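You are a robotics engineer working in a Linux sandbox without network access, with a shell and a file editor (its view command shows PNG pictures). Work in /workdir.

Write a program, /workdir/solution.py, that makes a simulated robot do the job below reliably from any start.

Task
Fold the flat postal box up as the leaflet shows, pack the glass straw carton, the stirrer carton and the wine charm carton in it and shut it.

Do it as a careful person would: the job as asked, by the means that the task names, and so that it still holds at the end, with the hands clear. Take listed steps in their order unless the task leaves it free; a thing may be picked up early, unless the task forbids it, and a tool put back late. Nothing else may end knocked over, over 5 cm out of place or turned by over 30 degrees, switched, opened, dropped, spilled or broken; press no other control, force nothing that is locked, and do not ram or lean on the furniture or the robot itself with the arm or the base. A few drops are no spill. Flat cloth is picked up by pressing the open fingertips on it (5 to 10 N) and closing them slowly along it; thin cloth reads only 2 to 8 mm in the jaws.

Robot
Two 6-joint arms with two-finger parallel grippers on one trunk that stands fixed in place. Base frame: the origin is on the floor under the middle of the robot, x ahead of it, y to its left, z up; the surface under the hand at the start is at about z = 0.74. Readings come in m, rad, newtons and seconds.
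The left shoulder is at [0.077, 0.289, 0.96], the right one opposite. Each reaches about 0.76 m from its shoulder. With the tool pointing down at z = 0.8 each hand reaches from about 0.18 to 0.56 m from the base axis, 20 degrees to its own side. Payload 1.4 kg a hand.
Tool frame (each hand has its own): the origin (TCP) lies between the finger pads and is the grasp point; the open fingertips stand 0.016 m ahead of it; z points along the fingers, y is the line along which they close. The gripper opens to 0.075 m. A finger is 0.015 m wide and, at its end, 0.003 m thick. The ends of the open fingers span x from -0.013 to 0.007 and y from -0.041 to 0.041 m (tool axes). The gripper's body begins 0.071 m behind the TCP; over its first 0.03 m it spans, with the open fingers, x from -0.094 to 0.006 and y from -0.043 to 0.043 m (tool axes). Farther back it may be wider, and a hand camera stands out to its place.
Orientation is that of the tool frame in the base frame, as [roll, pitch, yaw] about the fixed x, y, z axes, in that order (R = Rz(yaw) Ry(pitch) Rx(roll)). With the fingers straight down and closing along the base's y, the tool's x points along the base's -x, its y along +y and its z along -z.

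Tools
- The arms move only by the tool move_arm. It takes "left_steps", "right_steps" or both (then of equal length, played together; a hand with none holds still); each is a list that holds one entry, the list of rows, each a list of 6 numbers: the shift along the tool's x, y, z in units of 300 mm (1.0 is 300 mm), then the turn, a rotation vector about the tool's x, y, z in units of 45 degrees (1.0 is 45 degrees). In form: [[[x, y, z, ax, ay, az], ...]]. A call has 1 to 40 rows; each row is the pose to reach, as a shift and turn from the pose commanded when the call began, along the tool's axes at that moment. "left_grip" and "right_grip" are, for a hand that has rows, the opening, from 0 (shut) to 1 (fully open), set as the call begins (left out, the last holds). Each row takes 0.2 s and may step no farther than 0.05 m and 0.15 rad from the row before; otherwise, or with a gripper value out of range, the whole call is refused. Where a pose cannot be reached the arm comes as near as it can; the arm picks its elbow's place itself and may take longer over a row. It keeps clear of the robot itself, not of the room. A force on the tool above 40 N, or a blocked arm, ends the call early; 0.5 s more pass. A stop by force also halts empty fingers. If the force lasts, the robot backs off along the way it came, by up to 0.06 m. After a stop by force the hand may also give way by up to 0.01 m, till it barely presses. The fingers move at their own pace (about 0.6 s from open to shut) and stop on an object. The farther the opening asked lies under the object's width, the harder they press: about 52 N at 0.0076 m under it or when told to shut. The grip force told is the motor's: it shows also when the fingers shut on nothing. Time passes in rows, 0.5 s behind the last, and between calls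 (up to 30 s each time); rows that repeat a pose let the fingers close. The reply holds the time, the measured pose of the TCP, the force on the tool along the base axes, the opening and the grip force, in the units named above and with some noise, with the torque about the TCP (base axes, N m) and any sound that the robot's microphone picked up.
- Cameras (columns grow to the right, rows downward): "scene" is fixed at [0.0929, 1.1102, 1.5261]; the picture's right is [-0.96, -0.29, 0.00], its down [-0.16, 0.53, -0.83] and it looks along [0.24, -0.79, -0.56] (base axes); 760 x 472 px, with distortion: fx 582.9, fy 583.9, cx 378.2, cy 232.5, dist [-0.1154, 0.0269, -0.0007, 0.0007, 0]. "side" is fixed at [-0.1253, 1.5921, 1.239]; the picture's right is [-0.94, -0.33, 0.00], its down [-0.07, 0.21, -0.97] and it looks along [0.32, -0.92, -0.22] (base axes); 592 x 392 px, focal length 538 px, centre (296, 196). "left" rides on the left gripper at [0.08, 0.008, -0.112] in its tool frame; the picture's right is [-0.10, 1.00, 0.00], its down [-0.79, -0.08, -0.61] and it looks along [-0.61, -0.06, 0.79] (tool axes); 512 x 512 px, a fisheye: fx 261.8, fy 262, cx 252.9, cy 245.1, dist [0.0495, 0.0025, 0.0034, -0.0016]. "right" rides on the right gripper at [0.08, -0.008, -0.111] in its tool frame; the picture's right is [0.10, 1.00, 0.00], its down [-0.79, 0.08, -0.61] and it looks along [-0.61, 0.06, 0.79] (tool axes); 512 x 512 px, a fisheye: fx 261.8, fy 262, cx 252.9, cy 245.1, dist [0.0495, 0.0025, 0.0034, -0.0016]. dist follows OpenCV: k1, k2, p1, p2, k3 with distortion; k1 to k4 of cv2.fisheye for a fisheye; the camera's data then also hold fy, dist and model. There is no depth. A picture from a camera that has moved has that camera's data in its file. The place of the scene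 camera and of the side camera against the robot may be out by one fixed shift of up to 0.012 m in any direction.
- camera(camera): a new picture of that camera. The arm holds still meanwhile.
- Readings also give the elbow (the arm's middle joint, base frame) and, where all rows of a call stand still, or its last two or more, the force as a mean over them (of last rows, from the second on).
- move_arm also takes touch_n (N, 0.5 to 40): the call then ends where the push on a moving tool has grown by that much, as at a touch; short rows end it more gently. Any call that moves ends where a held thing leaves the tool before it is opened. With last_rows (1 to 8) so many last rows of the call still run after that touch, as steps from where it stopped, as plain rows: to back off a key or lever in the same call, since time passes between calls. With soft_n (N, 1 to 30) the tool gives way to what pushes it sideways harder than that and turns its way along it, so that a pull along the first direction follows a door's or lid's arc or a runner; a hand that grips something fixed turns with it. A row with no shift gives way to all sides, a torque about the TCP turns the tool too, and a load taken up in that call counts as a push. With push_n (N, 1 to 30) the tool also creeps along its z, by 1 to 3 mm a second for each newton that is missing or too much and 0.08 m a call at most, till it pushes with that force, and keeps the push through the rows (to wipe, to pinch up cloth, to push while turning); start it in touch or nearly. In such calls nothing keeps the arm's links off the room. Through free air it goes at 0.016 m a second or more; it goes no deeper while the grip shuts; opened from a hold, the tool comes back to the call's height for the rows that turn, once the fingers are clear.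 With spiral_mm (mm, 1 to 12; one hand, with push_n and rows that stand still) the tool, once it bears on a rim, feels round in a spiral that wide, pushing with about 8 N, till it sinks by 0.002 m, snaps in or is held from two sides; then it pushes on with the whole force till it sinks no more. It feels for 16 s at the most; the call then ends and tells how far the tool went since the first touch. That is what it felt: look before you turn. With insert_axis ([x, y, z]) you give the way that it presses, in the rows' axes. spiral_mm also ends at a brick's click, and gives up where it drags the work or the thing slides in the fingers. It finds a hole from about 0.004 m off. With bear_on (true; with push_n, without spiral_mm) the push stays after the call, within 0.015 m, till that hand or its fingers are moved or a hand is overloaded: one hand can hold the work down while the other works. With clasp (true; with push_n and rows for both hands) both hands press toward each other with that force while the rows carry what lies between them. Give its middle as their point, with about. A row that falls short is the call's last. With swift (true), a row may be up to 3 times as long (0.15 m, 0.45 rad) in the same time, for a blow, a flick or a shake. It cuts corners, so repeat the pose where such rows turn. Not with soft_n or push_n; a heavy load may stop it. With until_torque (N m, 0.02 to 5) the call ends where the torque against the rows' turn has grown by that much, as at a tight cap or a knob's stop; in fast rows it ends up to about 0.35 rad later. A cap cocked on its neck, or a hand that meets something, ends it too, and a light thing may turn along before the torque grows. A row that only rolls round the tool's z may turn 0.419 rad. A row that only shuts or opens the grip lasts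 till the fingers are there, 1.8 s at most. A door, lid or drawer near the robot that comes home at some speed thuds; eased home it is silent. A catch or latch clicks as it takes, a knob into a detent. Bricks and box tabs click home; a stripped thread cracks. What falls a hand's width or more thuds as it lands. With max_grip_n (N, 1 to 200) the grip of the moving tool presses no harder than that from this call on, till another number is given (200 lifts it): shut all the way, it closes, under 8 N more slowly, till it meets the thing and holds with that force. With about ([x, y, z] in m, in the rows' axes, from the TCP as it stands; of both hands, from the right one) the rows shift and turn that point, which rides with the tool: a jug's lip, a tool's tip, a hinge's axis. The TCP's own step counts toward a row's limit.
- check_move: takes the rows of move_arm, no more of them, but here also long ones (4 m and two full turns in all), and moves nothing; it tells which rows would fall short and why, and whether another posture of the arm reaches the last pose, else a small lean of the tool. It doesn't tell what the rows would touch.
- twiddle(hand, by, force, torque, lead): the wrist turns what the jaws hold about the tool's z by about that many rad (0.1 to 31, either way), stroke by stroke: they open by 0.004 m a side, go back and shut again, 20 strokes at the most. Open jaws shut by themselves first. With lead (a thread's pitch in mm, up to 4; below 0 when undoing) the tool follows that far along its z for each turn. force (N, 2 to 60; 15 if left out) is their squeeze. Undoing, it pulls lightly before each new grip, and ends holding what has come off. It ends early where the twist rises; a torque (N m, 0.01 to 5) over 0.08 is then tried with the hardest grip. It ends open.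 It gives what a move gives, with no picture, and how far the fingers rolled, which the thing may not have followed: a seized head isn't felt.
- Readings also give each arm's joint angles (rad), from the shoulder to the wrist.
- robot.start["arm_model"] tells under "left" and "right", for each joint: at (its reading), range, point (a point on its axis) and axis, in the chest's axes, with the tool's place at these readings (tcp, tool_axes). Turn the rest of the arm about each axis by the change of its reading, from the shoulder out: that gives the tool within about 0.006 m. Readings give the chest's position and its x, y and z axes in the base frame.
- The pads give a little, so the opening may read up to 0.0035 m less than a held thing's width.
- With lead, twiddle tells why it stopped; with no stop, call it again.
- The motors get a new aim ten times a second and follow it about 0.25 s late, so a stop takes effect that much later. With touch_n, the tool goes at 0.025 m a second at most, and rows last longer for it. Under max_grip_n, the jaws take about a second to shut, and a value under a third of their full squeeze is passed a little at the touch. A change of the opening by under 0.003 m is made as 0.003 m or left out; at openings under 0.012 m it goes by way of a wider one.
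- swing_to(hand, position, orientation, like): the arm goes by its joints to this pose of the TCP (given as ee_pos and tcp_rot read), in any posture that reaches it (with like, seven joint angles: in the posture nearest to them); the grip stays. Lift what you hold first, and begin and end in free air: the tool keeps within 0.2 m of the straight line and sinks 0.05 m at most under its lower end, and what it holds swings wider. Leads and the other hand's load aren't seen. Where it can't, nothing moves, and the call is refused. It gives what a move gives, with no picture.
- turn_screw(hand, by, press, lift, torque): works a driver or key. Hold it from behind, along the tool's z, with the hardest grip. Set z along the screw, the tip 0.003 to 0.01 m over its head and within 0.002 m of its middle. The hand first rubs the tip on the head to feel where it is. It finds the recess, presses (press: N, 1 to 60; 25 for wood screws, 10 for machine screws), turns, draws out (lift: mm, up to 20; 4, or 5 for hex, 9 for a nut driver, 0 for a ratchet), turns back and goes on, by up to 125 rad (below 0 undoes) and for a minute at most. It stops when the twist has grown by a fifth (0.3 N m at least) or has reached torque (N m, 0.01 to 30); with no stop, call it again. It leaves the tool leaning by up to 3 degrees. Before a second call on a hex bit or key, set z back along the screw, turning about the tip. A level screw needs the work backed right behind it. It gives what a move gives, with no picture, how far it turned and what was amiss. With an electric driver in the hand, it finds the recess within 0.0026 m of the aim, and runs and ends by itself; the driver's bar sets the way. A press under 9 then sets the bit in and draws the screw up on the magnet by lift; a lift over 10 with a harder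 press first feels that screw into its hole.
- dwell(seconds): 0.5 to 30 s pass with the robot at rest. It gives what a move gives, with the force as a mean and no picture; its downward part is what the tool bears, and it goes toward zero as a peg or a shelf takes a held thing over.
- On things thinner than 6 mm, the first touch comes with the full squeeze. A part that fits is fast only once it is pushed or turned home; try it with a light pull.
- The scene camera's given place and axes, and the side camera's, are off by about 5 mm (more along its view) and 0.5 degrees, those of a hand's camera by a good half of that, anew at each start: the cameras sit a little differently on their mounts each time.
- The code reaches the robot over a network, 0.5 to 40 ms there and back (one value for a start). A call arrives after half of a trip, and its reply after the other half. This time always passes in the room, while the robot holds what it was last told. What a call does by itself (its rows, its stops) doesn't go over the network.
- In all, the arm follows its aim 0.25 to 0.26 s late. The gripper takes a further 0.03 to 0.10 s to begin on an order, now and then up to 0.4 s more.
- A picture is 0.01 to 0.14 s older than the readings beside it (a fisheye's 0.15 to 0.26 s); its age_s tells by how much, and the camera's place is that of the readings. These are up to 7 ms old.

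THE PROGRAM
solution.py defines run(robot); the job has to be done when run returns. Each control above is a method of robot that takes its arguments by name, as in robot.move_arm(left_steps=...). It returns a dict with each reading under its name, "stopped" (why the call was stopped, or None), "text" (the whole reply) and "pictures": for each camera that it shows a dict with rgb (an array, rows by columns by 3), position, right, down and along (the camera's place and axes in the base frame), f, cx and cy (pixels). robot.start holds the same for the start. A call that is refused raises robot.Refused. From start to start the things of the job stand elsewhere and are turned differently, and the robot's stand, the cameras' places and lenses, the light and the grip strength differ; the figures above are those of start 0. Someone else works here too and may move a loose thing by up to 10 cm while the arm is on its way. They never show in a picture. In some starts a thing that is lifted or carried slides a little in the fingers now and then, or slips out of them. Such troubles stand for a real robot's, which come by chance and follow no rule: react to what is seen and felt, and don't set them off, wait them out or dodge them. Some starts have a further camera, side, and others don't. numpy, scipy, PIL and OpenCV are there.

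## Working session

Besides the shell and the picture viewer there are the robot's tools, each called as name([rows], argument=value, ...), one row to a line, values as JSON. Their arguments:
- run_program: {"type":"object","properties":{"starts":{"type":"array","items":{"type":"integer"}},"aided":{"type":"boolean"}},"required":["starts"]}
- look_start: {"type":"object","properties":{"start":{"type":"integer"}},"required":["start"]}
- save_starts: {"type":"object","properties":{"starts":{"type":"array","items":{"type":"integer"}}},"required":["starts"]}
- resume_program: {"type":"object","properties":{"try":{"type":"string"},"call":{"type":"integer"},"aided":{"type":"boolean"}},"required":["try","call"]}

Start 0 reads:
time: 0.0
left_ee_pos: [0.3169, 0.1133, 0.9544]
left_tcp_rot: [3.14, 0.016, 3.14]
left_contact_force: [1.1, -0.1, 0.5]
left_torque: [0.03, -0.03, 0.0]
left_opening: 0.075
left_grasp_force: 0.0
left_joint angles: [0.56, 0.305, 0.0, 1.571, 1.253, 1.581, 0.559]
left_elbow: [0.1441, 0.2469, 1.2121]
right_ee_pos: [0.341, -0.1972, 0.9541]
right_tcp_rot: [3.127, 0.002, -3.14]
right_contact_force: [-0.3, 0.7, 0.1]
right_torque: [0.02, 0.02, -0.01]
right_opening: 0.075
right_grasp_force: 0.0
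right_joint angles: [0.3, 0.26, 0.0, 1.632, 1.243, 1.559, 0.3]
right_elbow: [0.144, -0.2741, 1.2149]
chest position: [0.0001, 0.0001, 0.9599]
chest axes: [[1.0, 0.0, 0.0], [0.0, 1.0, 0.0], [0.0, 0.0, 1.0]]
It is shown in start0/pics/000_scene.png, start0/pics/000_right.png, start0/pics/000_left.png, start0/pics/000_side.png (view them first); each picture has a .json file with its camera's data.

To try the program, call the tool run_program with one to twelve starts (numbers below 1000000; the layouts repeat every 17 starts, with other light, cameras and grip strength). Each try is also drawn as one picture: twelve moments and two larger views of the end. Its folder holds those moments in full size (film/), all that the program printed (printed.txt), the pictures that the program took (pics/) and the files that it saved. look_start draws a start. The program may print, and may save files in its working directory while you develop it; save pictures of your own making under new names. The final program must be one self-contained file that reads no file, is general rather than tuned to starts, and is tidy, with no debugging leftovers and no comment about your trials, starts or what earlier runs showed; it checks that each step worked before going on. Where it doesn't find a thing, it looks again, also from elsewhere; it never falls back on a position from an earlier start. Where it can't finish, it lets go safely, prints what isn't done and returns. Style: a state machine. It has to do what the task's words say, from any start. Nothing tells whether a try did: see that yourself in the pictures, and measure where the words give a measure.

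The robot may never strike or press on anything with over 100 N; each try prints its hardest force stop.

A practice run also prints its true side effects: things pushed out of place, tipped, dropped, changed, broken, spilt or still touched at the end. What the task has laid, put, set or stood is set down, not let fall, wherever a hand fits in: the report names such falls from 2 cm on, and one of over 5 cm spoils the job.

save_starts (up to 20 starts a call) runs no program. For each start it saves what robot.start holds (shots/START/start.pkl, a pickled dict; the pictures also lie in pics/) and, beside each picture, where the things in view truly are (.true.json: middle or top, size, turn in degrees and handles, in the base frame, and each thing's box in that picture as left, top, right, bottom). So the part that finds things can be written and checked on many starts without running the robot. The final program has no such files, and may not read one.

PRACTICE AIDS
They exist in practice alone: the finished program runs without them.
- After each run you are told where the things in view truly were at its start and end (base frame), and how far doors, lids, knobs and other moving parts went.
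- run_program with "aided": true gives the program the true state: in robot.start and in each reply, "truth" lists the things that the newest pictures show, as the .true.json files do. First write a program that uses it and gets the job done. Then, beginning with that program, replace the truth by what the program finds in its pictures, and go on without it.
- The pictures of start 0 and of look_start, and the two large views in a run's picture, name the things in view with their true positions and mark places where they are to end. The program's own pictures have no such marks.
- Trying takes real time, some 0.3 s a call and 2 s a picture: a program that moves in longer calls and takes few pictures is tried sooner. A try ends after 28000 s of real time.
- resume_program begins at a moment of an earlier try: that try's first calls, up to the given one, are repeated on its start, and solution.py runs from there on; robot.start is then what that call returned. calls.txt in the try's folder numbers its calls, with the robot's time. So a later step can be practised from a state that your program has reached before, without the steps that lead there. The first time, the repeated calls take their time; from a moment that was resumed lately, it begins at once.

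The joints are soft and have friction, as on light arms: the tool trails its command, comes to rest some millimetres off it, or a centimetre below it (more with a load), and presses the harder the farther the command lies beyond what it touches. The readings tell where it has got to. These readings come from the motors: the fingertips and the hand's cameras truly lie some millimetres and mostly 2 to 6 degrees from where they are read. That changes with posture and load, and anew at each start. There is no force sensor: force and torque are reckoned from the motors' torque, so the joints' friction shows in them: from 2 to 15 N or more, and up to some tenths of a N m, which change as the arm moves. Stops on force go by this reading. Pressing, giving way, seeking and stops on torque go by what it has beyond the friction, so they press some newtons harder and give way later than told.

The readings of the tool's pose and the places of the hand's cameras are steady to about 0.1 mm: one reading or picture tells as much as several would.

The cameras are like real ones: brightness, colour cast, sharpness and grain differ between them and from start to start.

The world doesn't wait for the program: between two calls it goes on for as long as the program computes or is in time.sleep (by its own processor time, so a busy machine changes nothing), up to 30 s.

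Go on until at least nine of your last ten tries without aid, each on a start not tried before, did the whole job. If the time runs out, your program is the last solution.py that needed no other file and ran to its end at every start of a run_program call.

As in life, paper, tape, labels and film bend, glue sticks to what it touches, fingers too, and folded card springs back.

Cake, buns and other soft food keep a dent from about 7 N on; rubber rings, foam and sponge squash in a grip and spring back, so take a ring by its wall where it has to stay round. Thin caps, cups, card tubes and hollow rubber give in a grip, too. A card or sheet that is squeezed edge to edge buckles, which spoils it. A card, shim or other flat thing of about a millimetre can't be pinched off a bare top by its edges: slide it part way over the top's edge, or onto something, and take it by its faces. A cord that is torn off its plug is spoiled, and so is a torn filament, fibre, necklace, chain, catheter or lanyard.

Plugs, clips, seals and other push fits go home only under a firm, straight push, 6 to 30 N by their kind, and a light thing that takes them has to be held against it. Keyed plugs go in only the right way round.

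```bash
cd /workdir; ls -laR . | head -100; nproc; free -g; python3 -c "import cv2, scipy, numpy; print(cv2.__version__, scipy.__version__, numpy.__version__)"; pip list 2>/dev/null
```

```text
.:
total 16
drwxr-xr-x  4 agent agent 4096 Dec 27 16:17 .
drwxr-xr-x 22 root  root  4096 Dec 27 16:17 ..
drwxr-xr-x  2 agent agent 4096 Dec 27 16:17 pics
drwxr-xr-x  3 agent agent 4096 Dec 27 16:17 start0

./pics:
total 8
drwxr-xr-x 2 agent agent 4096 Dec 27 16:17 .
drwxr-xr-x 4 agent agent 4096 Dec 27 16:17 ..

./start0:
total 12
drwxr-xr-x 3 agent agent 4096 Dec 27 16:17 .
drwxr-xr-x 4 agent agent 4096 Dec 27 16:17 ..
drwxr-xr-x 2 agent agent 4096 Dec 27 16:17 pics

./start0/pics:
total 1716
drwxr-xr-x 2 agent agent   4096 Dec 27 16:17 .
drwxr-xr-x 3 agent agent   4096 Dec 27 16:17 ..
-rw-r--r-- 1 agent agent    274 Jan  1  1970 000_left.json
-rw-r--r-- 1 agent agent 408545 Jan  1  1970 000_left.png
-rw-r--r-- 1 agent agent    274 Jan  1  1970 000_right.json
-rw-r--r-- 1 agent agent 408486 Jan  1  1970 000_right.png
-rw-r--r-- 1 agent agent    277 Jan  1  1970 000_scene.json
-rw-r--r-- 1 agent agent 522949 Jan  1  1970 000_scene.png
-rw-r--r-- 1 agent agent    199 Jan  1  1970 000_side.json
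-rw-r--r-- 1 agent agent 386830 Jan  1  1970 000_side.png
2
               total        used        free      shared  buff/cache   available
Mem:               3           0           3           0           0           3
Swap:              0           0           0
4.12.0 1.16.1 2.3.5
```

View /workdir/start0/pics/000_scene.png

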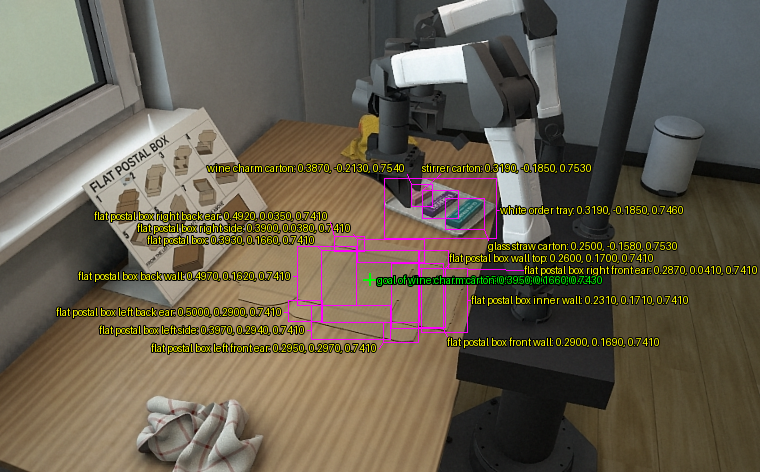

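View /workdir/start0/pics/000_right.png

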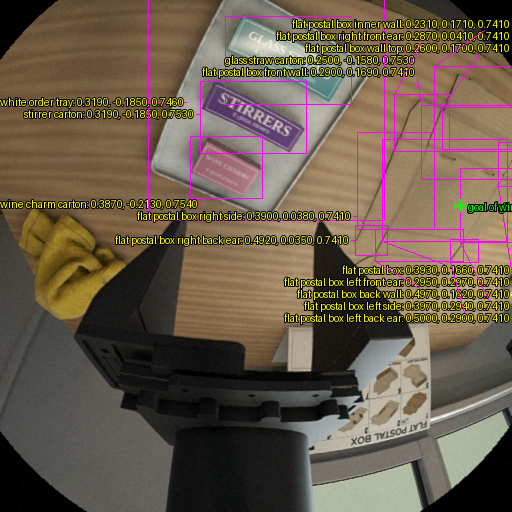

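View /workdir/start0/pics/000_left.png

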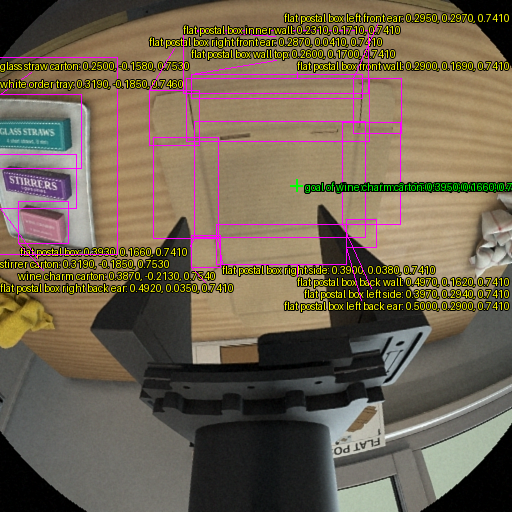

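View /workdir/start0/pics/000_side.png

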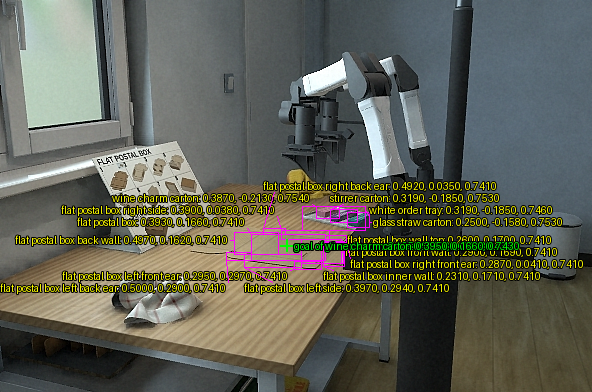

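save_starts(starts=[0,1,2,3,4,5,6,7,8,9,10,11,12,13,14,15,16])

```text
shots/0: start.pkl, pics/000_scene.true.json, pics/000_right.true.json, pics/000_left.true.json, pics/000_side.true.json
shots/1: start.pkl, pics/000_scene.true.json, pics/000_right.true.json, pics/000_left.true.json, pics/000_side.true.json
shots/2: start.pkl, pics/000_scene.true.json, pics/000_right.true.json, pics/000_left.true.json, pics/000_side.true.json
shots/3: start.pkl, pics/000_scene.true.json, pics/000_right.true.json, pics/000_left.true.json, pics/000_side.true.json
shots/4: start.pkl, pics/000_scene.true.json, pics/000_right.true.json, pics/000_left.true.json, pics/000_side.true.json
shots/5: start.pkl, pics/000_scene.true.json, pics/000_right.true.json, pics/000_left.true.json, pics/000_side.true.json
shots/6: start.pkl, pics/000_scene.true.json, pics/000_right.true.json, pics/000_left.true.json, pics/000_side.true.json
shots/7: start.pkl, pics/000_scene.true.json, pics/000_right.true.json, pics/000_left.true.json, pics/000_side.true.json
shots/8: start.pkl, pics/000_scene.true.json, pics/000_right.true.json, pics/000_left.true.json, pics/000_side.true.json
shots/9: start.pkl, pics/000_scene.true.json, pics/000_right.true.json, pics/000_left.true.json, pics/000_side.true.json
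shots/10: start.pkl, pics/000_scene.true.json, pics/000_right.true.json, pics/000_left.true.json, pics/000_side.true.json
shots/11: start.pkl, pics/000_scene.true.json, pics/000_right.true.json, pics/000_left.true.json, pics/000_side.true.json
shots/12: start.pkl, pics/000_scene.true.json, pics/000_right.true.json, pics/000_left.true.json, pics/000_side.true.json
shots/13: start.pkl, pics/000_scene.true.json, pics/000_right.true.json, pics/000_left.true.json, pics/000_side.true.json
shots/14: start.pkl, pics/000_scene.true.json, pics/000_right.true.json, pics/000_left.true.json, pics/000_side.true.json
shots/15: start.pkl, pics/000_scene.true.json, pics/000_right.true.json, pics/000_left.true.json, pics/000_side.true.json
shots/16: start.pkl, pics/000_scene.true.json, pics/000_right.true.json, pics/000_left.true.json, pics/000_side.true.json
```

```bash
cd /workdir; cat start0/pics/*.json; ls -R shots | head -40; ls pics | head; python3 -m pip list 2>/dev/null; which gcc g++ cc; python3 --version
```

```text
{"position": [0.2355, 0.121, 1.0649], "right": [0.0979, 0.9952, 0.0031], "down": [0.7771, -0.0784, 0.6245], "along": [0.6217, -0.0588, -0.7811], "f": 261.8, "cx": 252.9, "cy": 245.1, "fy": 262.0, "dist": [0.0495, 0.0025, 0.0034, -0.0016], "model": "fisheye", "age_s": 0.237}{"position": [0.2615, -0.2062, 1.0649], "right": [-0.0989, 0.995, 0.0136], "down": [0.7855, 0.0697, 0.6149], "along": [0.6108, 0.0715, -0.7885], "f": 261.8, "cx": 252.9, "cy": 245.1, "fy": 262.0, "dist": [0.0495, 0.0025, 0.0034, -0.0016], "model": "fisheye", "age_s": 0.167}{"position": [0.0929, 1.1102, 1.5261], "right": [-0.9566, -0.2913, 0.0], "down": [-0.1625, 0.5338, -0.8299], "along": [0.2417, -0.7939, -0.558], "f": 582.9, "cx": 378.2, "cy": 232.5, "fy": 583.9, "dist": [-0.1154, 0.0269, -0.0007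, 0.0007, 0], "model": "radial", "age_s": 0.079}{"position": [-0.1253, 1.5921, 1.239], "right": [-0.9444, -0.3287, 0.0], "down": [-0.0738, 0.2121, -0.9744], "along": [0.3203, -0.9203, -0.2246], "f": 538.5, "cx": 296.0, "cy": 196.0, "age_s": 0.091}shots:
0
1
10
11
12
13
14
15
16
2
3
4
5
6
7
8
9

shots/0:
pics
start.pkl

shots/0/pics:
000_left.json
000_left.png
000_left.true.json
000_right.json
000_right.png
000_right.true.json
000_scene.json
000_scene.png
000_scene.true.json
000_side.json
000_side.png
000_side.true.json

shots/1:
pics
start.pkl
Python 3.13.15which: no gcc in (/usr/local/sbin:/usr/local/bin:/usr/sbin:/usr/bin:/sbin:/bin)
which: no g++ in (/usr/local/sbin:/usr/local/bin:/usr/sbin:/usr/bin:/sbin:/bin)
which: no cc in (/usr/local/sbin:/usr/local/bin:/usr/sbin:/usr/bin:/sbin:/bin)
```

```bash
cd /workdir; python3 - <<'E'
import pickle, json, numpy as np
d=pickle.load(open('shots/0/start.pkl','rb'))
for k,v in d.items():
    if k=='pictures':
        for c,p in v.items(): print(c,{a:(b.shape if hasattr(b,'shape') and len(b.shape)>1 else b) for a,b in p.items()})
    else: print(k,v)
print(open('shots/0/pics/000_scene.true.json').read())
E
```

```text
stopped None
text time: 0.0
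left_ee_pos: [0.3169, 0.1133, 0.9544]
left_tcp_rot: [3.14, 0.016, 3.14]
left_contact_force: [1.1, -0.1, 0.5]
left_torque: [0.03, -0.03, 0.0]
left_opening: 0.075
left_grasp_force: 0.0
left_joint angles: [0.56, 0.305, 0.0, 1.571, 1.253, 1.581, 0.559]
left_elbow: [0.1441, 0.2469, 1.2121]
right_ee_pos: [0.341, -0.1972, 0.9541]
right_tcp_rot: [3.127, 0.002, -3.14]
right_contact_force: [-0.3, 0.7, 0.1]
right_torque: [0.02, 0.02, -0.01]
right_opening: 0.075
right_grasp_force: 0.0
right_joint angles: [0.3, 0.26, 0.0, 1.632, 1.243, 1.559, 0.3]
right_elbow: [0.144, -0.2741, 1.2149]
chest position: [0.0001, 0.0001, 0.9599]
chest axes: [[1.0, 0.0, 0.0], [0.0, 1.0, 0.0], [0.0, 0.0, 1.0]]
time 0.0
left_ee_pos [0.3169, 0.1133, 0.9544]
left_tcp_rot [3.14, 0.016, 3.14]
left_contact_force [1.1, -0.1, 0.5]
left_torque [0.03, -0.03, 0.0]
left_opening 0.075
left_grasp_force 0.0
left_joint angles [0.56, 0.305, 0.0, 1.571, 1.253, 1.581, 0.559]
left_elbow [0.1441, 0.2469, 1.2121]
right_ee_pos [0.341, -0.1972, 0.9541]
right_tcp_rot [3.127, 0.002, -3.14]
right_contact_force [-0.3, 0.7, 0.1]
right_torque [0.02, 0.02, -0.01]
right_opening 0.075
right_grasp_force 0.0
right_joint angles [0.3, 0.26, 0.0, 1.632, 1.243, 1.559, 0.3]
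right_elbow [0.144, -0.2741, 1.2149]
chest position [0.0001, 0.0001, 0.9599]
chest axes [[1.0, 0.0, 0.0], [0.0, 1.0, 0.0], [0.0, 0.0, 1.0]]
scene {'position': array([0.0929, 1.1102, 1.5261]), 'right': array([-0.9566, -0.2913,  0.    ]), 'down': array([-0.1625,  0.5338, -0.8299]), 'along': array([ 0.2417, -0.7939, -0.558 ]), 'f': 582.9, 'cx': 378.2, 'cy': 232.5, 'fy': 583.9, 'dist': array([-0.1154,  0.0269, -0.0007,  0.0007,  0.    ]), 'model': 'radial', 'age_s': 0.079, 'rgb': (472, 760, 3)}
right {'position': array([ 0.2615, -0.2062,  1.0649]), 'right': array([-0.0989,  0.995 ,  0.0136]), 'down': array([0.7855, 0.0697, 0.6149]), 'along': array([ 0.6108,  0.0715, -0.7885]), 'f': 261.8, 'cx': 252.9, 'cy': 245.1, 'fy': 262.0, 'dist': array([ 0.0495,  0.0025,  0.0034, -0.0016]), 'model': 'fisheye', 'age_s': 0.167, 'rgb': (512, 512, 3)}
left {'position': array([0.2355, 0.121 , 1.0649]), 'right': array([0.0979, 0.9952, 0.0031]), 'down': array([ 0.7771, -0.0784,  0.6245]), 'along': array([ 0.6217, -0.0588, -0.7811]), 'f': 261.8, 'cx': 252.9, 'cy': 245.1, 'fy': 262.0, 'dist': array([ 0.0495,  0.0025,  0.0034, -0.0016]), 'model': 'fisheye', 'age_s': 0.237, 'rgb': (512, 512, 3)}
side {'position': array([-0.1253,  1.5921,  1.239 ]), 'right': array([-0.9444, -0.3287,  0.    ]), 'down': array([-0.0738,  0.2121, -0.9744]), 'along': array([ 0.3203, -0.9203, -0.2246]), 'f': 538.5, 'cx': 296.0, 'cy': 196.0, 'age_s': 0.091, 'rgb': (392, 592, 3)}
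arm_model {'left': {'at': [0.55955, 0.30543, 0.0, 1.5701, 1.2528, 1.5804, 0.55851], 'range': [[-2.58309, 3.01942], [-1.53589, 2.05949], [0.0, 0.0], [0.03491, 3.05433], [-1.53589, 1.53589], [0.03491, 3.10669], [-2.05949, 2.05949]], 'point': [[0.06, 0.3, -0.0409], [0.0769, 0.2894, 0.0], [0.0769, 0.2894, 0.0], [0.1442, 0.2472, 0.2518], [0.3575, 0.1136, 0.2355], [0.3918, 0.0921, 0.162], [0.3589, 0.1131, 0.1262]], 'axis': [[0.0, 0.0, -1.0], [0.5309, 0.8475, 0.0], [0.0, 0.0, 0.0], [0.5309, 0.8475, 0.0], [0.5309, 0.8475, 0.0], [0.8474, -0.5308, 0.0133], [-0.0164, -0.0012, 0.9999]], 'slides': [False, False, False, False, False, False, False], 'tcp': [0.3171, 0.1133, -0.0055], 'tool_axes': [[-0.9999, 0.0011, -0.0164], [0.001, 1.0, 0.0012], [0.0164, 0.0012, -0.9999]]}, 'right': {'at': [0.30037, 0.26075, 0.0, 1.63206, 1.24267, 1.5584, 0.29932], 'range': [[-2.58309, 3.01942], [-1.53589, 2.05949], [0.0, 0.0], [0.03491, 3.05433], [-1.53589, 1.53589], [0.03491, 3.10669], [-2.05949, 2.05949]], 'point': [[0.06, -0.3, -0.0409], [0.0791, -0.2941, 0.0], [0.0791, -0.2941, 0.0], [0.1441, -0.2739, 0.2551], [0.3843, -0.1995, 0.2345], [0.4224, -0.1877, 0.1607], [0.3848, -0.199, 0.1252]], 'axis': [[0.0, 0.0, 1.0], [-0.2959, 0.9552, 0.0], [0.0, 0.0, 0.0], [-0.2959, 0.9552, 0.0], [-0.2959, 0.9552, 0.0], [-0.9552, -0.2959, -0.0062], [0.0023, 0.0136, -0.9999]], 'slides': [False, False, False, False, False, False, False], 'tcp': [0.3411, -0.1972, -0.0059], 'tool_axes': [[-1.0, -0.001, -0.0023], [-0.0011, 0.9999, 0.0136], [0.0023, 0.0136, -0.9999]]}}
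{"time_s": 0.0, "things": [{"name": "flat postal box", "centre": [0.393, 0.166, 0.741], "size": [0.203, 0.153, 0.003], "yaw": -92.0, "tilt": 0, "foot_top_z": [0.74, 0.743], "box": [321, 250, 419, 322]}, {"name": "glass straw carton", "centre": [0.25, -0.158, 0.753], "size": [0.125, 0.04, 0.019], "yaw": 71.0, "tilt": 0, "foot_top_z": [0.744, 0.763], "box": [445, 198, 484, 229]}, {"name": "flat postal box inside", "top": [0.395, 0.166, 0.743], "size": [0.176, 0.116], "yaw": -92.0}, {"name": "stirrer carton", "centre": [0.319, -0.185, 0.753], "size": [0.115, 0.034, 0.018], "yaw": 68.0, "tilt": 0, "foot_top_z": [0.744, 0.762], "box": [422, 190, 458, 218]}, {"name": "wine charm carton", "centre": [0.387, -0.213, 0.754], "size": [0.075, 0.045, 0.02], "yaw": 65.0, "tilt": 0, "foot_top_z": [0.744, 0.764], "box": [411, 184, 432, 206]}, {"name": "white order tray", "centre": [0.319, -0.185, 0.746], "size": [0.18, 0.24, 0.012], "yaw": 68.0, "tilt": 0, "foot_top_z": [0.74, 0.752], "box": [384, 178, 496, 238]}, {"name": "flat postal box front wall", "centre": [0.29, 0.169, 0.741], "moves": "turns", "axis": [0.03, 1.0, 0.0], "pivot": [0.317, 0.168, 0.741], "now": -0.0, "shut_open": [90.0, 0.0], "box": [391, 263, 443, 328]}, {"name": "flat postal box wall top", "centre": [0.26, 0.17, 0.741], "moves": "turns", "axis": [0.03, 1.0, 0.0], "pivot": [0.264, 0.17, 0.741], "now": -0.0, "shut_open": [90.0, 0.0], "box": [418, 268, 445, 327]}, {"name": "flat postal box right front ear", "centre": [0.287, 0.041, 0.741], "handles": [[0.265, 0.046, 0.741]], "moves": "turns", "axis": [0.03, 1.0, 0.0], "pivot": [0.316, 0.039, 0.741], "now": -0.0, "shut_open": [90.0, 0.0], "box": [418, 250, 448, 268]}, {"name": "flat postal box inner wall", "centre": [0.231, 0.171, 0.741], "handles": [[0.213, 0.171, 0.741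]], "moves": "turns", "axis": [0.03, 1.0, 0.0], "pivot": [0.257, 0.17, 0.741], "now": 0.0, "shut_open": [90.0, 0.0], "box": [421, 268, 467, 332]}, {"name": "flat postal box right side", "centre": [0.39, 0.038, 0.741], "moves": "turns", "axis": [-1.0, 0.03, 0.0], "pivot": [0.39, 0.064, 0.741], "now": 0.0, "shut_open": [90.0, 0.0], "box": [357, 239, 424, 262]}, {"name": "flat postal box left front ear", "centre": [0.295, 0.297, 0.741], "handles": [[0.272, 0.287, 0.741]], "moves": "turns", "axis": [0.03, 1.0, 0.0], "pivot": [0.324, 0.297, 0.741], "now": -0.0, "shut_open": [90.0, 0.0], "box": [383, 322, 418, 342]}, {"name": "flat postal box back wall", "centre": [0.497, 0.162, 0.741], "moves": "turns", "axis": [-0.03, -1.0, 0.0], "pivot": [0.47, 0.163, 0.741], "now": -0.0, "shut_open": [90.0, 0.0], "box": [297, 246, 356, 305]}, {"name": "flat postal box left side", "centre": [0.397, 0.294, 0.741], "moves": "turns", "axis": [1.0, -0.03, 0.0], "pivot": [0.397, 0.267, 0.741], "now": 0.0, "shut_open": [90.0, 0.0], "box": [311, 305, 390, 339]}, {"name": "flat postal box right back ear", "centre": [0.492, 0.035, 0.741], "handles": [[0.515, 0.038, 0.741]], "moves": "turns", "axis": [-0.03, -1.0, 0.0], "pivot": [0.463, 0.035, 0.741], "now": 0.0, "shut_open": [90.0, 0.0], "box": [334, 236, 364, 251]}, {"name": "flat postal box left back ear", "centre": [0.5, 0.29, 0.741], "handles": [[0.522, 0.279, 0.741]], "moves": "turns", "axis": [-0.03, -1.0, 0.0], "pivot": [0.471, 0.292, 0.741], "now": 0.0, "shut_open": [90.0, 0.0], "box": [288, 300, 322, 321]}]}
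```

```bash
cd /workdir; mkdir -p v; python3 - <<'E'
from PIL import Image
im=Image.open('shots/0/pics/000_scene.png'); print(im.size)
im.crop((60,90,300,320)).resize((1200,1150),Image.LANCZOS).save('v/leaf.png')
im.crop((200,160,520,370)).resize((1280,840),Image.LANCZOS).save('v/box.png')
im=Image.open('shots/0/pics/000_left.png'); im.resize((1024,1024),Image.LANCZOS).save('v/left.png')
E
```

```text
(760, 472)
```

View /workdir/v/leaf.png

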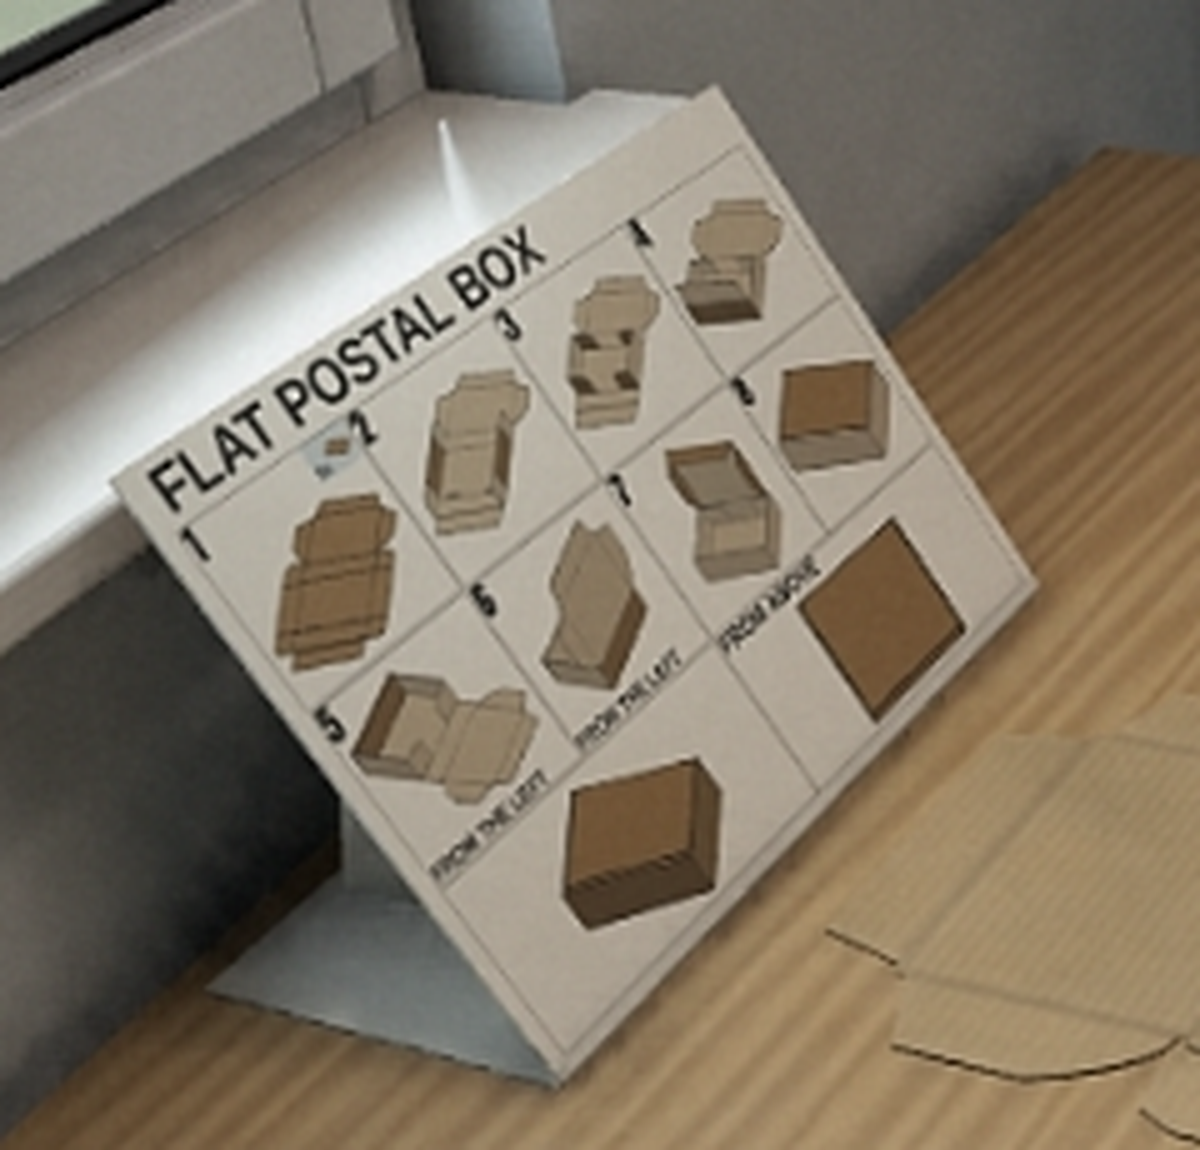

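View /workdir/v/box.png

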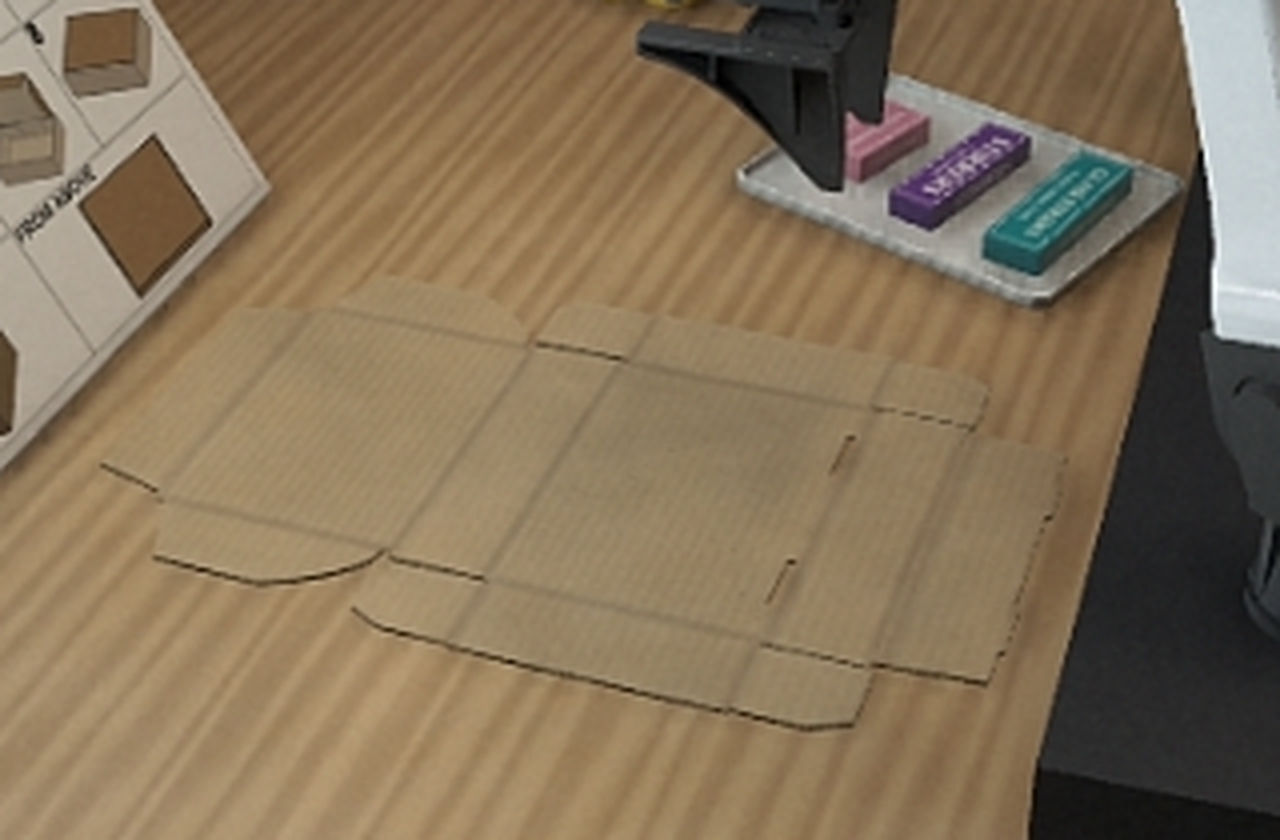

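View /workdir/v/left.png

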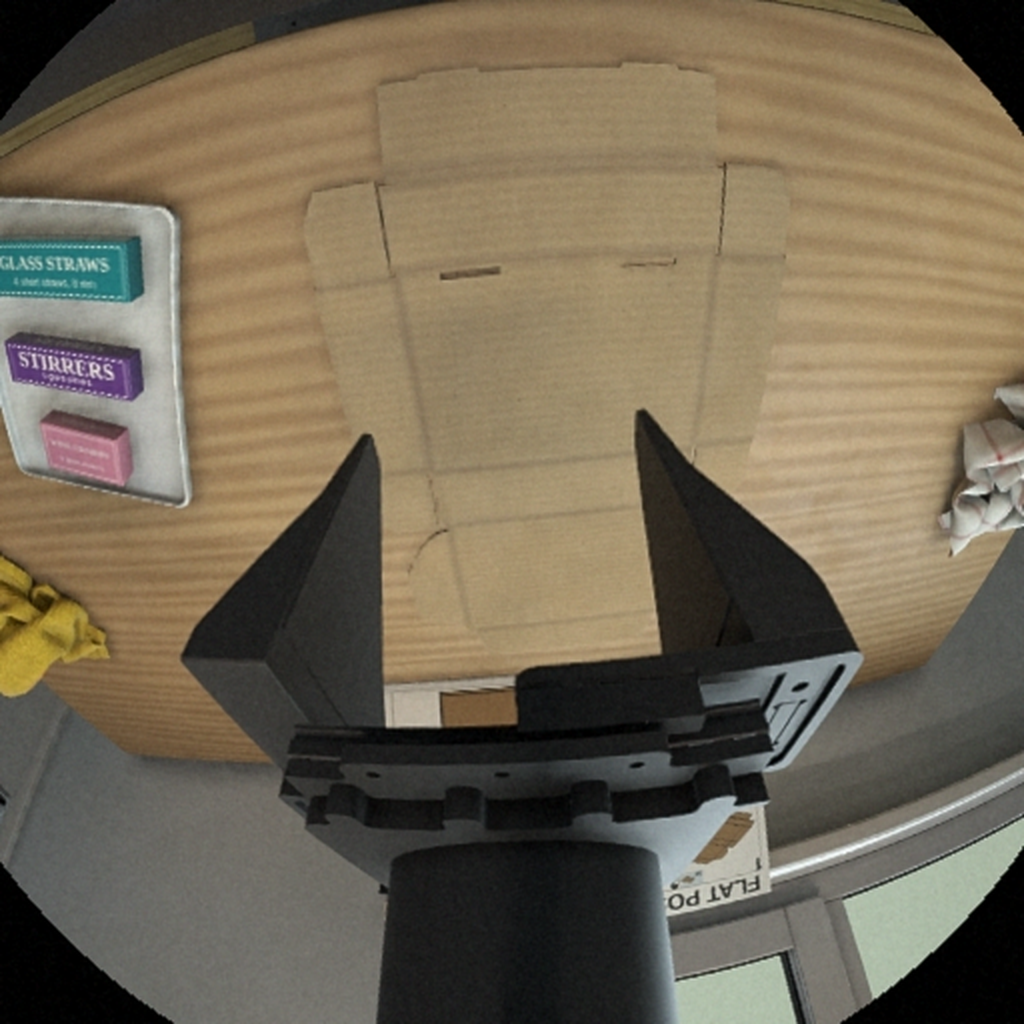

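```bash
cd /workdir; python3 - <<'E'
import pickle, json, numpy as np, glob
from PIL import Image
for s in range(17):
    d=pickle.load(open(f'shots/{s}/start.pkl','rb'))
    T={}
    for f in glob.glob(f'shots/{s}/pics/*.true.json'):
        for t in json.load(open(f))['things']: T[t['name']]=t
    print(s, list(d['pictures']), d['left_ee_pos'], d['right_ee_pos'], d['chest position'], d['pictures']['scene']['position'])
    for n,t in T.items():
        if 'moves' not in t: print('    ',n,t.get('centre',t.get('top')),t['size'],t['yaw'])
    if s==0: print(list(T))
W=Image.new('RGB',(760*3,472*3))
for k in range(2):
    for i in range(9):
        s=k*9+i
        if s<17: W.paste(Image.open(f'shots/{s}/pics/000_scene.png'),(760*(i%3),472*(i//3)))
    W.save(f'v/all{k}.png')
E
```

```text
0 ['scene', 'right', 'left', 'side'] [0.3169, 0.1133, 0.9544] [0.341, -0.1972, 0.9541] [0.0001, 0.0001, 0.9599] [0.0929 1.1102 1.5261]
     flat postal box [0.393, 0.166, 0.741] [0.203, 0.153, 0.003] -92.0
     glass straw carton [0.25, -0.158, 0.753] [0.125, 0.04, 0.019] 71.0
     flat postal box inside [0.395, 0.166, 0.743] [0.176, 0.116] -92.0
     stirrer carton [0.319, -0.185, 0.753] [0.115, 0.034, 0.018] 68.0
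     wine charm carton [0.387, -0.213, 0.754] [0.075, 0.045, 0.02] 65.0
     white order tray [0.319, -0.185, 0.746] [0.18, 0.24, 0.012] 68.0
['flat postal box', 'glass straw carton', 'flat postal box inside', 'stirrer carton', 'wine charm carton', 'white order tray', 'flat postal box front wall', 'flat postal box wall top', 'flat postal box right front ear', 'flat postal box inner wall', 'flat postal box right side', 'flat postal box left front ear', 'flat postal box back wall', 'flat postal box left side', 'flat postal box right back ear', 'flat postal box left back ear']
1 ['scene', 'right', 'left', 'side'] [0.323, 0.0821, 0.9543] [0.3544, -0.1738, 0.9532] [-0.0001, 0.0001, 0.96] [0.1643 0.6764 1.4269]
     flat postal box [0.352, 0.164, 0.741] [0.203, 0.153, 0.003] -106.0
     glass straw carton [0.329, -0.269, 0.753] [0.125, 0.04, 0.019] 157.0
     flat postal box inside [0.354, 0.164, 0.743] [0.176, 0.116] -106.0
     stirrer carton [0.362, -0.202, 0.753] [0.115, 0.034, 0.018] 154.0
     wine charm carton [0.395, -0.137, 0.754] [0.075, 0.045, 0.02] 151.0
     white order tray [0.362, -0.202, 0.746] [0.18, 0.24, 0.012] 154.0
2 ['scene', 'right', 'left', 'side'] [0.2586, 0.0851, 1.0103] [0.3451, -0.2371, 0.9895] [0.0001, -0.0001, 0.9601] [0.4525 0.7417 1.5338]
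     flat postal box [0.449, 0.145, 0.741] [0.203, 0.153, 0.003] -89.0
     glass straw carton [0.455, -0.109, 0.753] [0.125, 0.04, 0.019] 21.0
     flat postal box inside [0.45, 0.145, 0.743] [0.176, 0.116] -89.0
     stirrer carton [0.478, -0.18, 0.753] [0.115, 0.034, 0.018] 18.0
     wine charm carton [0.501, -0.249, 0.754] [0.075, 0.045, 0.02] 15.0
     white order tray [0.478, -0.18, 0.746] [0.18, 0.24, 0.012] 18.0
3 ['scene', 'right', 'left', 'side'] [0.3027, 0.2548, 0.9536] [0.2907, -0.4102, 0.9513] [-0.0001, 0.0001, 0.9598] [0.3721 0.8232 1.4666]
     flat postal box [0.467, 0.347, 0.741] [0.203, 0.153, 0.003] -101.0
     glass straw carton [0.428, 0.005, 0.753] [0.125, 0.04, 0.019] 50.0
     flat postal box inside [0.468, 0.347, 0.743] [0.176, 0.116] -101.0
     stirrer carton [0.483, -0.046, 0.753] [0.115, 0.034, 0.018] 47.0
     wine charm carton [0.536, -0.096, 0.754] [0.075, 0.045, 0.02] 44.0Traceback (most recent call last):
  File "<stdin>", line 10, in <module>
KeyError: 'size'
```

```bash
cd /workdir; python3 - <<'E'
import pickle, json, numpy as np, glob
from PIL import Image
seen=set()
for s in range(17):
    d=pickle.load(open(f'shots/{s}/start.pkl','rb'))
    T={}
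    for f in glob.glob(f'shots/{s}/pics/*.true.json'):
        for t in json.load(open(f))['things']: T[t['name']]=t
    print(s, len(d['pictures']), 'L',d['left_ee_pos'], 'R',d['right_ee_pos'], 'cam',d['pictures']['scene']['position'])
    o=''
    for n in ['flat postal box','white order tray','glass straw carton','stirrer carton','wine charm carton']:
        t=T.get(n)
        if t: o+=f" {n[:5]} {t['centre'][:2]} {t['yaw']}"
    t=T.get('flat postal box front wall'); 
    print('   ',o, 'front',t and t['centre'][:2])
    for n,t in T.items():
        if n not in seen:
            seen.add(n)
            if s: print('NEW',t)
W=Image.new('RGB',(760*3,472*3))
for k in range(2):
    for i in range(9):
        s=k*9+i
        if s<17: W.paste(Image.open(f'shots/{s}/pics/000_scene.png').resize((760,472)),(760*(i%3),472*(i//3)))
    W.save(f'v/all{k}.png')
E
```

```text
0 4 L [0.3169, 0.1133, 0.9544] R [0.341, -0.1972, 0.9541] cam [0.0929 1.1102 1.5261]
     flat  [0.393, 0.166] -92.0 white [0.319, -0.185] 68.0 glass [0.25, -0.158] 71.0 stirr [0.319, -0.185] 68.0 wine  [0.387, -0.213] 65.0 front [0.29, 0.169]
1 4 L [0.323, 0.0821, 0.9543] R [0.3544, -0.1738, 0.9532] cam [0.1643 0.6764 1.4269]
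     flat  [0.352, 0.164] -106.0 white [0.362, -0.202] 154.0 glass [0.329, -0.269] 157.0 stirr [0.362, -0.202] 154.0 wine  [0.395, -0.137] 151.0 front [0.253, 0.194]
NEW {'name': 'flat postal box right lid wing', 'centre': [0.515, -0.006, 0.741], 'handles': [[0.523, -0.026, 0.741]], 'moves': 'turns', 'axis': [-0.96, 0.28, 0.0], 'pivot': [0.518, 0.014, 0.741], 'now': 0.0, 'shut_open': [90.0, 0.0], 'box': [188, 219, 223, 280]}
NEW {'name': 'flat postal box lid', 'centre': [0.545, 0.107, 0.741], 'moves': 'turns', 'axis': [-0.28, -0.96, 0.0], 'pivot': [0.477, 0.128, 0.741], 'now': 0.0, 'shut_open': [90.0, 0.0], 'box': [210, 218, 322, 298]}
2 4 L [0.2586, 0.0851, 1.0103] R [0.3451, -0.2371, 0.9895] cam [0.4525 0.7417 1.5338]
     flat  [0.449, 0.145] -89.0 white [0.478, -0.18] 18.0 glass [0.455, -0.109] 21.0 stirr [0.478, -0.18] 18.0 wine  [0.501, -0.249] 15.0 front [0.345, 0.144]
3 4 L [0.3027, 0.2548, 0.9536] R [0.2907, -0.4102, 0.9513] cam [0.3721 0.8232 1.4666]
     flat  [0.467, 0.347] -101.0 glass [0.428, 0.005] 50.0 stirr [0.483, -0.046] 47.0 wine  [0.536, -0.096] 44.0 front [0.365, 0.367]
NEW {'name': 'yellow t-shirt', 'centre': [0.629, -0.328, 0.772], 'corners': [[0.512, -0.375, 0.748], [0.585, -0.427, 0.742], [0.729, -0.257, 0.743], [0.68, -0.227, 0.744]], 'top_z': 0.851, 'own_corners': [[0.625, -0.249, 0.741], [0.633, -0.321, 0.741], [0.531, -0.377, 0.741], [0.706, -0.273, 0.741]], 'lies_open': 0.2, 'neck': [0.607, -0.412, 0.745], 'box': [-21, 259, 62, 348]}
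4 4 L [0.2822, 0.1789, 0.9967] R [0.2788, -0.4435, 0.9524] cam [0.3414 0.9106 1.8402]
     flat  [0.425, 0.233] -64.0 glass [0.635, -0.188] -124.0 stirr [0.575, -0.143] -127.0 wine  [0.517, -0.098] -130.0 front [0.333, 0.188]
5 4 L [0.2817, 0.179, 1.0102] R [0.2927, -0.4202, 0.9742] cam [0.2918 0.883  1.5617]
     flat  [0.387, 0.286] 26.0 white [0.319, -0.137] 87.0 glass [0.244, -0.133] 90.0 stirr [0.319, -0.137] 87.0 wine  [0.392, -0.142] 84.0 front [0.433, 0.193]
NEW {'name': 'flat postal box left lid wing', 'centre': [0.192, 0.418, 0.741], 'handles': [[0.171, 0.422, 0.741]], 'moves': 'turns', 'axis': [-0.44, 0.9, 0.0], 'pivot': [0.212, 0.424, 0.741], 'now': 0.0, 'shut_open': [90.0, 0.0], 'box': [371, 27, 470, 115]}
6 4 L [0.3765, 0.2897, 0.9542] R [0.2838, -0.4305, 0.9931] cam [-0.0507 -0.3566  1.6867]
     flat  [0.415, 0.251] -43.0 glass [0.411, -0.178] -123.0 stirr [0.35, -0.134] -126.0 wine  [0.291, -0.09] -129.0 front [0.344, 0.175]
7 4 L [0.3188, 0.0953, 0.9537] R [0.2337, -0.4965, 0.9748] cam [0.4248 0.6489 1.4839]
     flat  [0.462, 0.085] -64.0 glass [0.49, -0.207] 54.0 stirr [0.548, -0.254] 51.0 wine  [0.605, -0.3] 48.0 front [0.369, 0.04]
8 4 L [0.3094, 0.1236, 0.9542] R [0.3056, -0.1349, 0.9544] cam [0.2652 1.1342 1.6084]
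     flat  [0.482, 0.202] -23.0 white [0.424, -0.187] 85.0 glass [0.349, -0.181] 88.0 stirr [0.424, -0.187] 85.0 wine  [0.497, -0.194] 82.0 front [0.442, 0.107]
9 4 L [0.2532, 0.0982, 1.0206] R [0.3176, -0.1012, 0.9547] cam [-0.0214  0.7072  1.4834]
     flat  [0.425, 0.162] -11.0 white [0.399, -0.17] 85.0 glass [0.324, -0.163] 88.0 stirr [0.399, -0.17] 85.0 wine  [0.472, -0.176] 82.0 front [0.405, 0.061]
10 4 L [0.3576, 0.1762, 0.9545] R [0.2577, -0.4729, 0.9522] cam [0.4624 0.8574 1.4695]
     flat  [0.483, 0.18] -27.0 glass [0.515, -0.295] -166.0 stirr [0.501, -0.221] -169.0 wine  [0.487, -0.149] -172.0 front [0.435, 0.089]
11 4 L [0.355, 0.1734, 0.9546] R [0.3157, -0.1058, 0.9546] cam [0.1077 0.7593 1.5335]
     flat  [0.409, 0.198] 41.0 white [0.429, -0.162] -113.0 glass [0.498, -0.192] -110.0 stirr [0.429, -0.162] -113.0 wine  [0.362, -0.134] -116.0 front [0.477, 0.12]
12 4 L [0.3171, 0.1043, 0.955] R [0.3203, -0.2333, 0.9538] cam [0.312  0.837  1.4861]
     flat  [0.435, 0.164] -25.0 white [0.439, -0.212] -48.0 glass [0.494, -0.162] -45.0 stirr [0.439, -0.212] -48.0 wine  [0.385, -0.261] -51.0 front [0.392, 0.07]
13 4 L [0.2718, 0.0377, 0.9893] R [0.2841, -0.1764, 1.012] cam [-0.432   0.7848  2.0235]
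     flat  [0.418, 0.089] -91.0 white [0.388, -0.255] -103.0 glass [0.461, -0.272] -100.0 stirr [0.388, -0.255] -103.0 wine  [0.317, -0.239] -106.0 front [0.315, 0.091]
14 4 L [0.2952, 0.157, 1.0144] R [0.2663, -0.0732, 0.9953] cam [0.1534 0.7436 1.5325]
     flat  [0.471, 0.21] -38.0 white [0.343, -0.125] -69.0 glass [0.414, -0.098] -66.0 stirr [0.343, -0.125] -69.0 wine  [0.275, -0.15] -72.0 front [0.408, 0.129]
15 4 L [0.314, 0.1213, 0.9529] R [0.3393, -0.1992, 0.9527] cam [0.521  0.6449 1.5398]
     flat  [0.403, 0.165] -97.0 white [0.511, -0.159] -148.0 glass [0.551, -0.222] -145.0 stirr [0.511, -0.159] -148.0 wine  [0.472, -0.097] -151.0 front [0.3, 0.178]
16 4 L [0.3475, 0.1899, 0.9542] R [0.3619, -0.4738, 0.9535] cam [0.4124 0.8807 1.4276]
     flat  [0.409, 0.247] -79.0 glass [0.516, -0.158] -167.0 stirr [0.503, -0.085] -170.0 wine  [0.49, -0.013] -173.0 front [0.308, 0.228]
```

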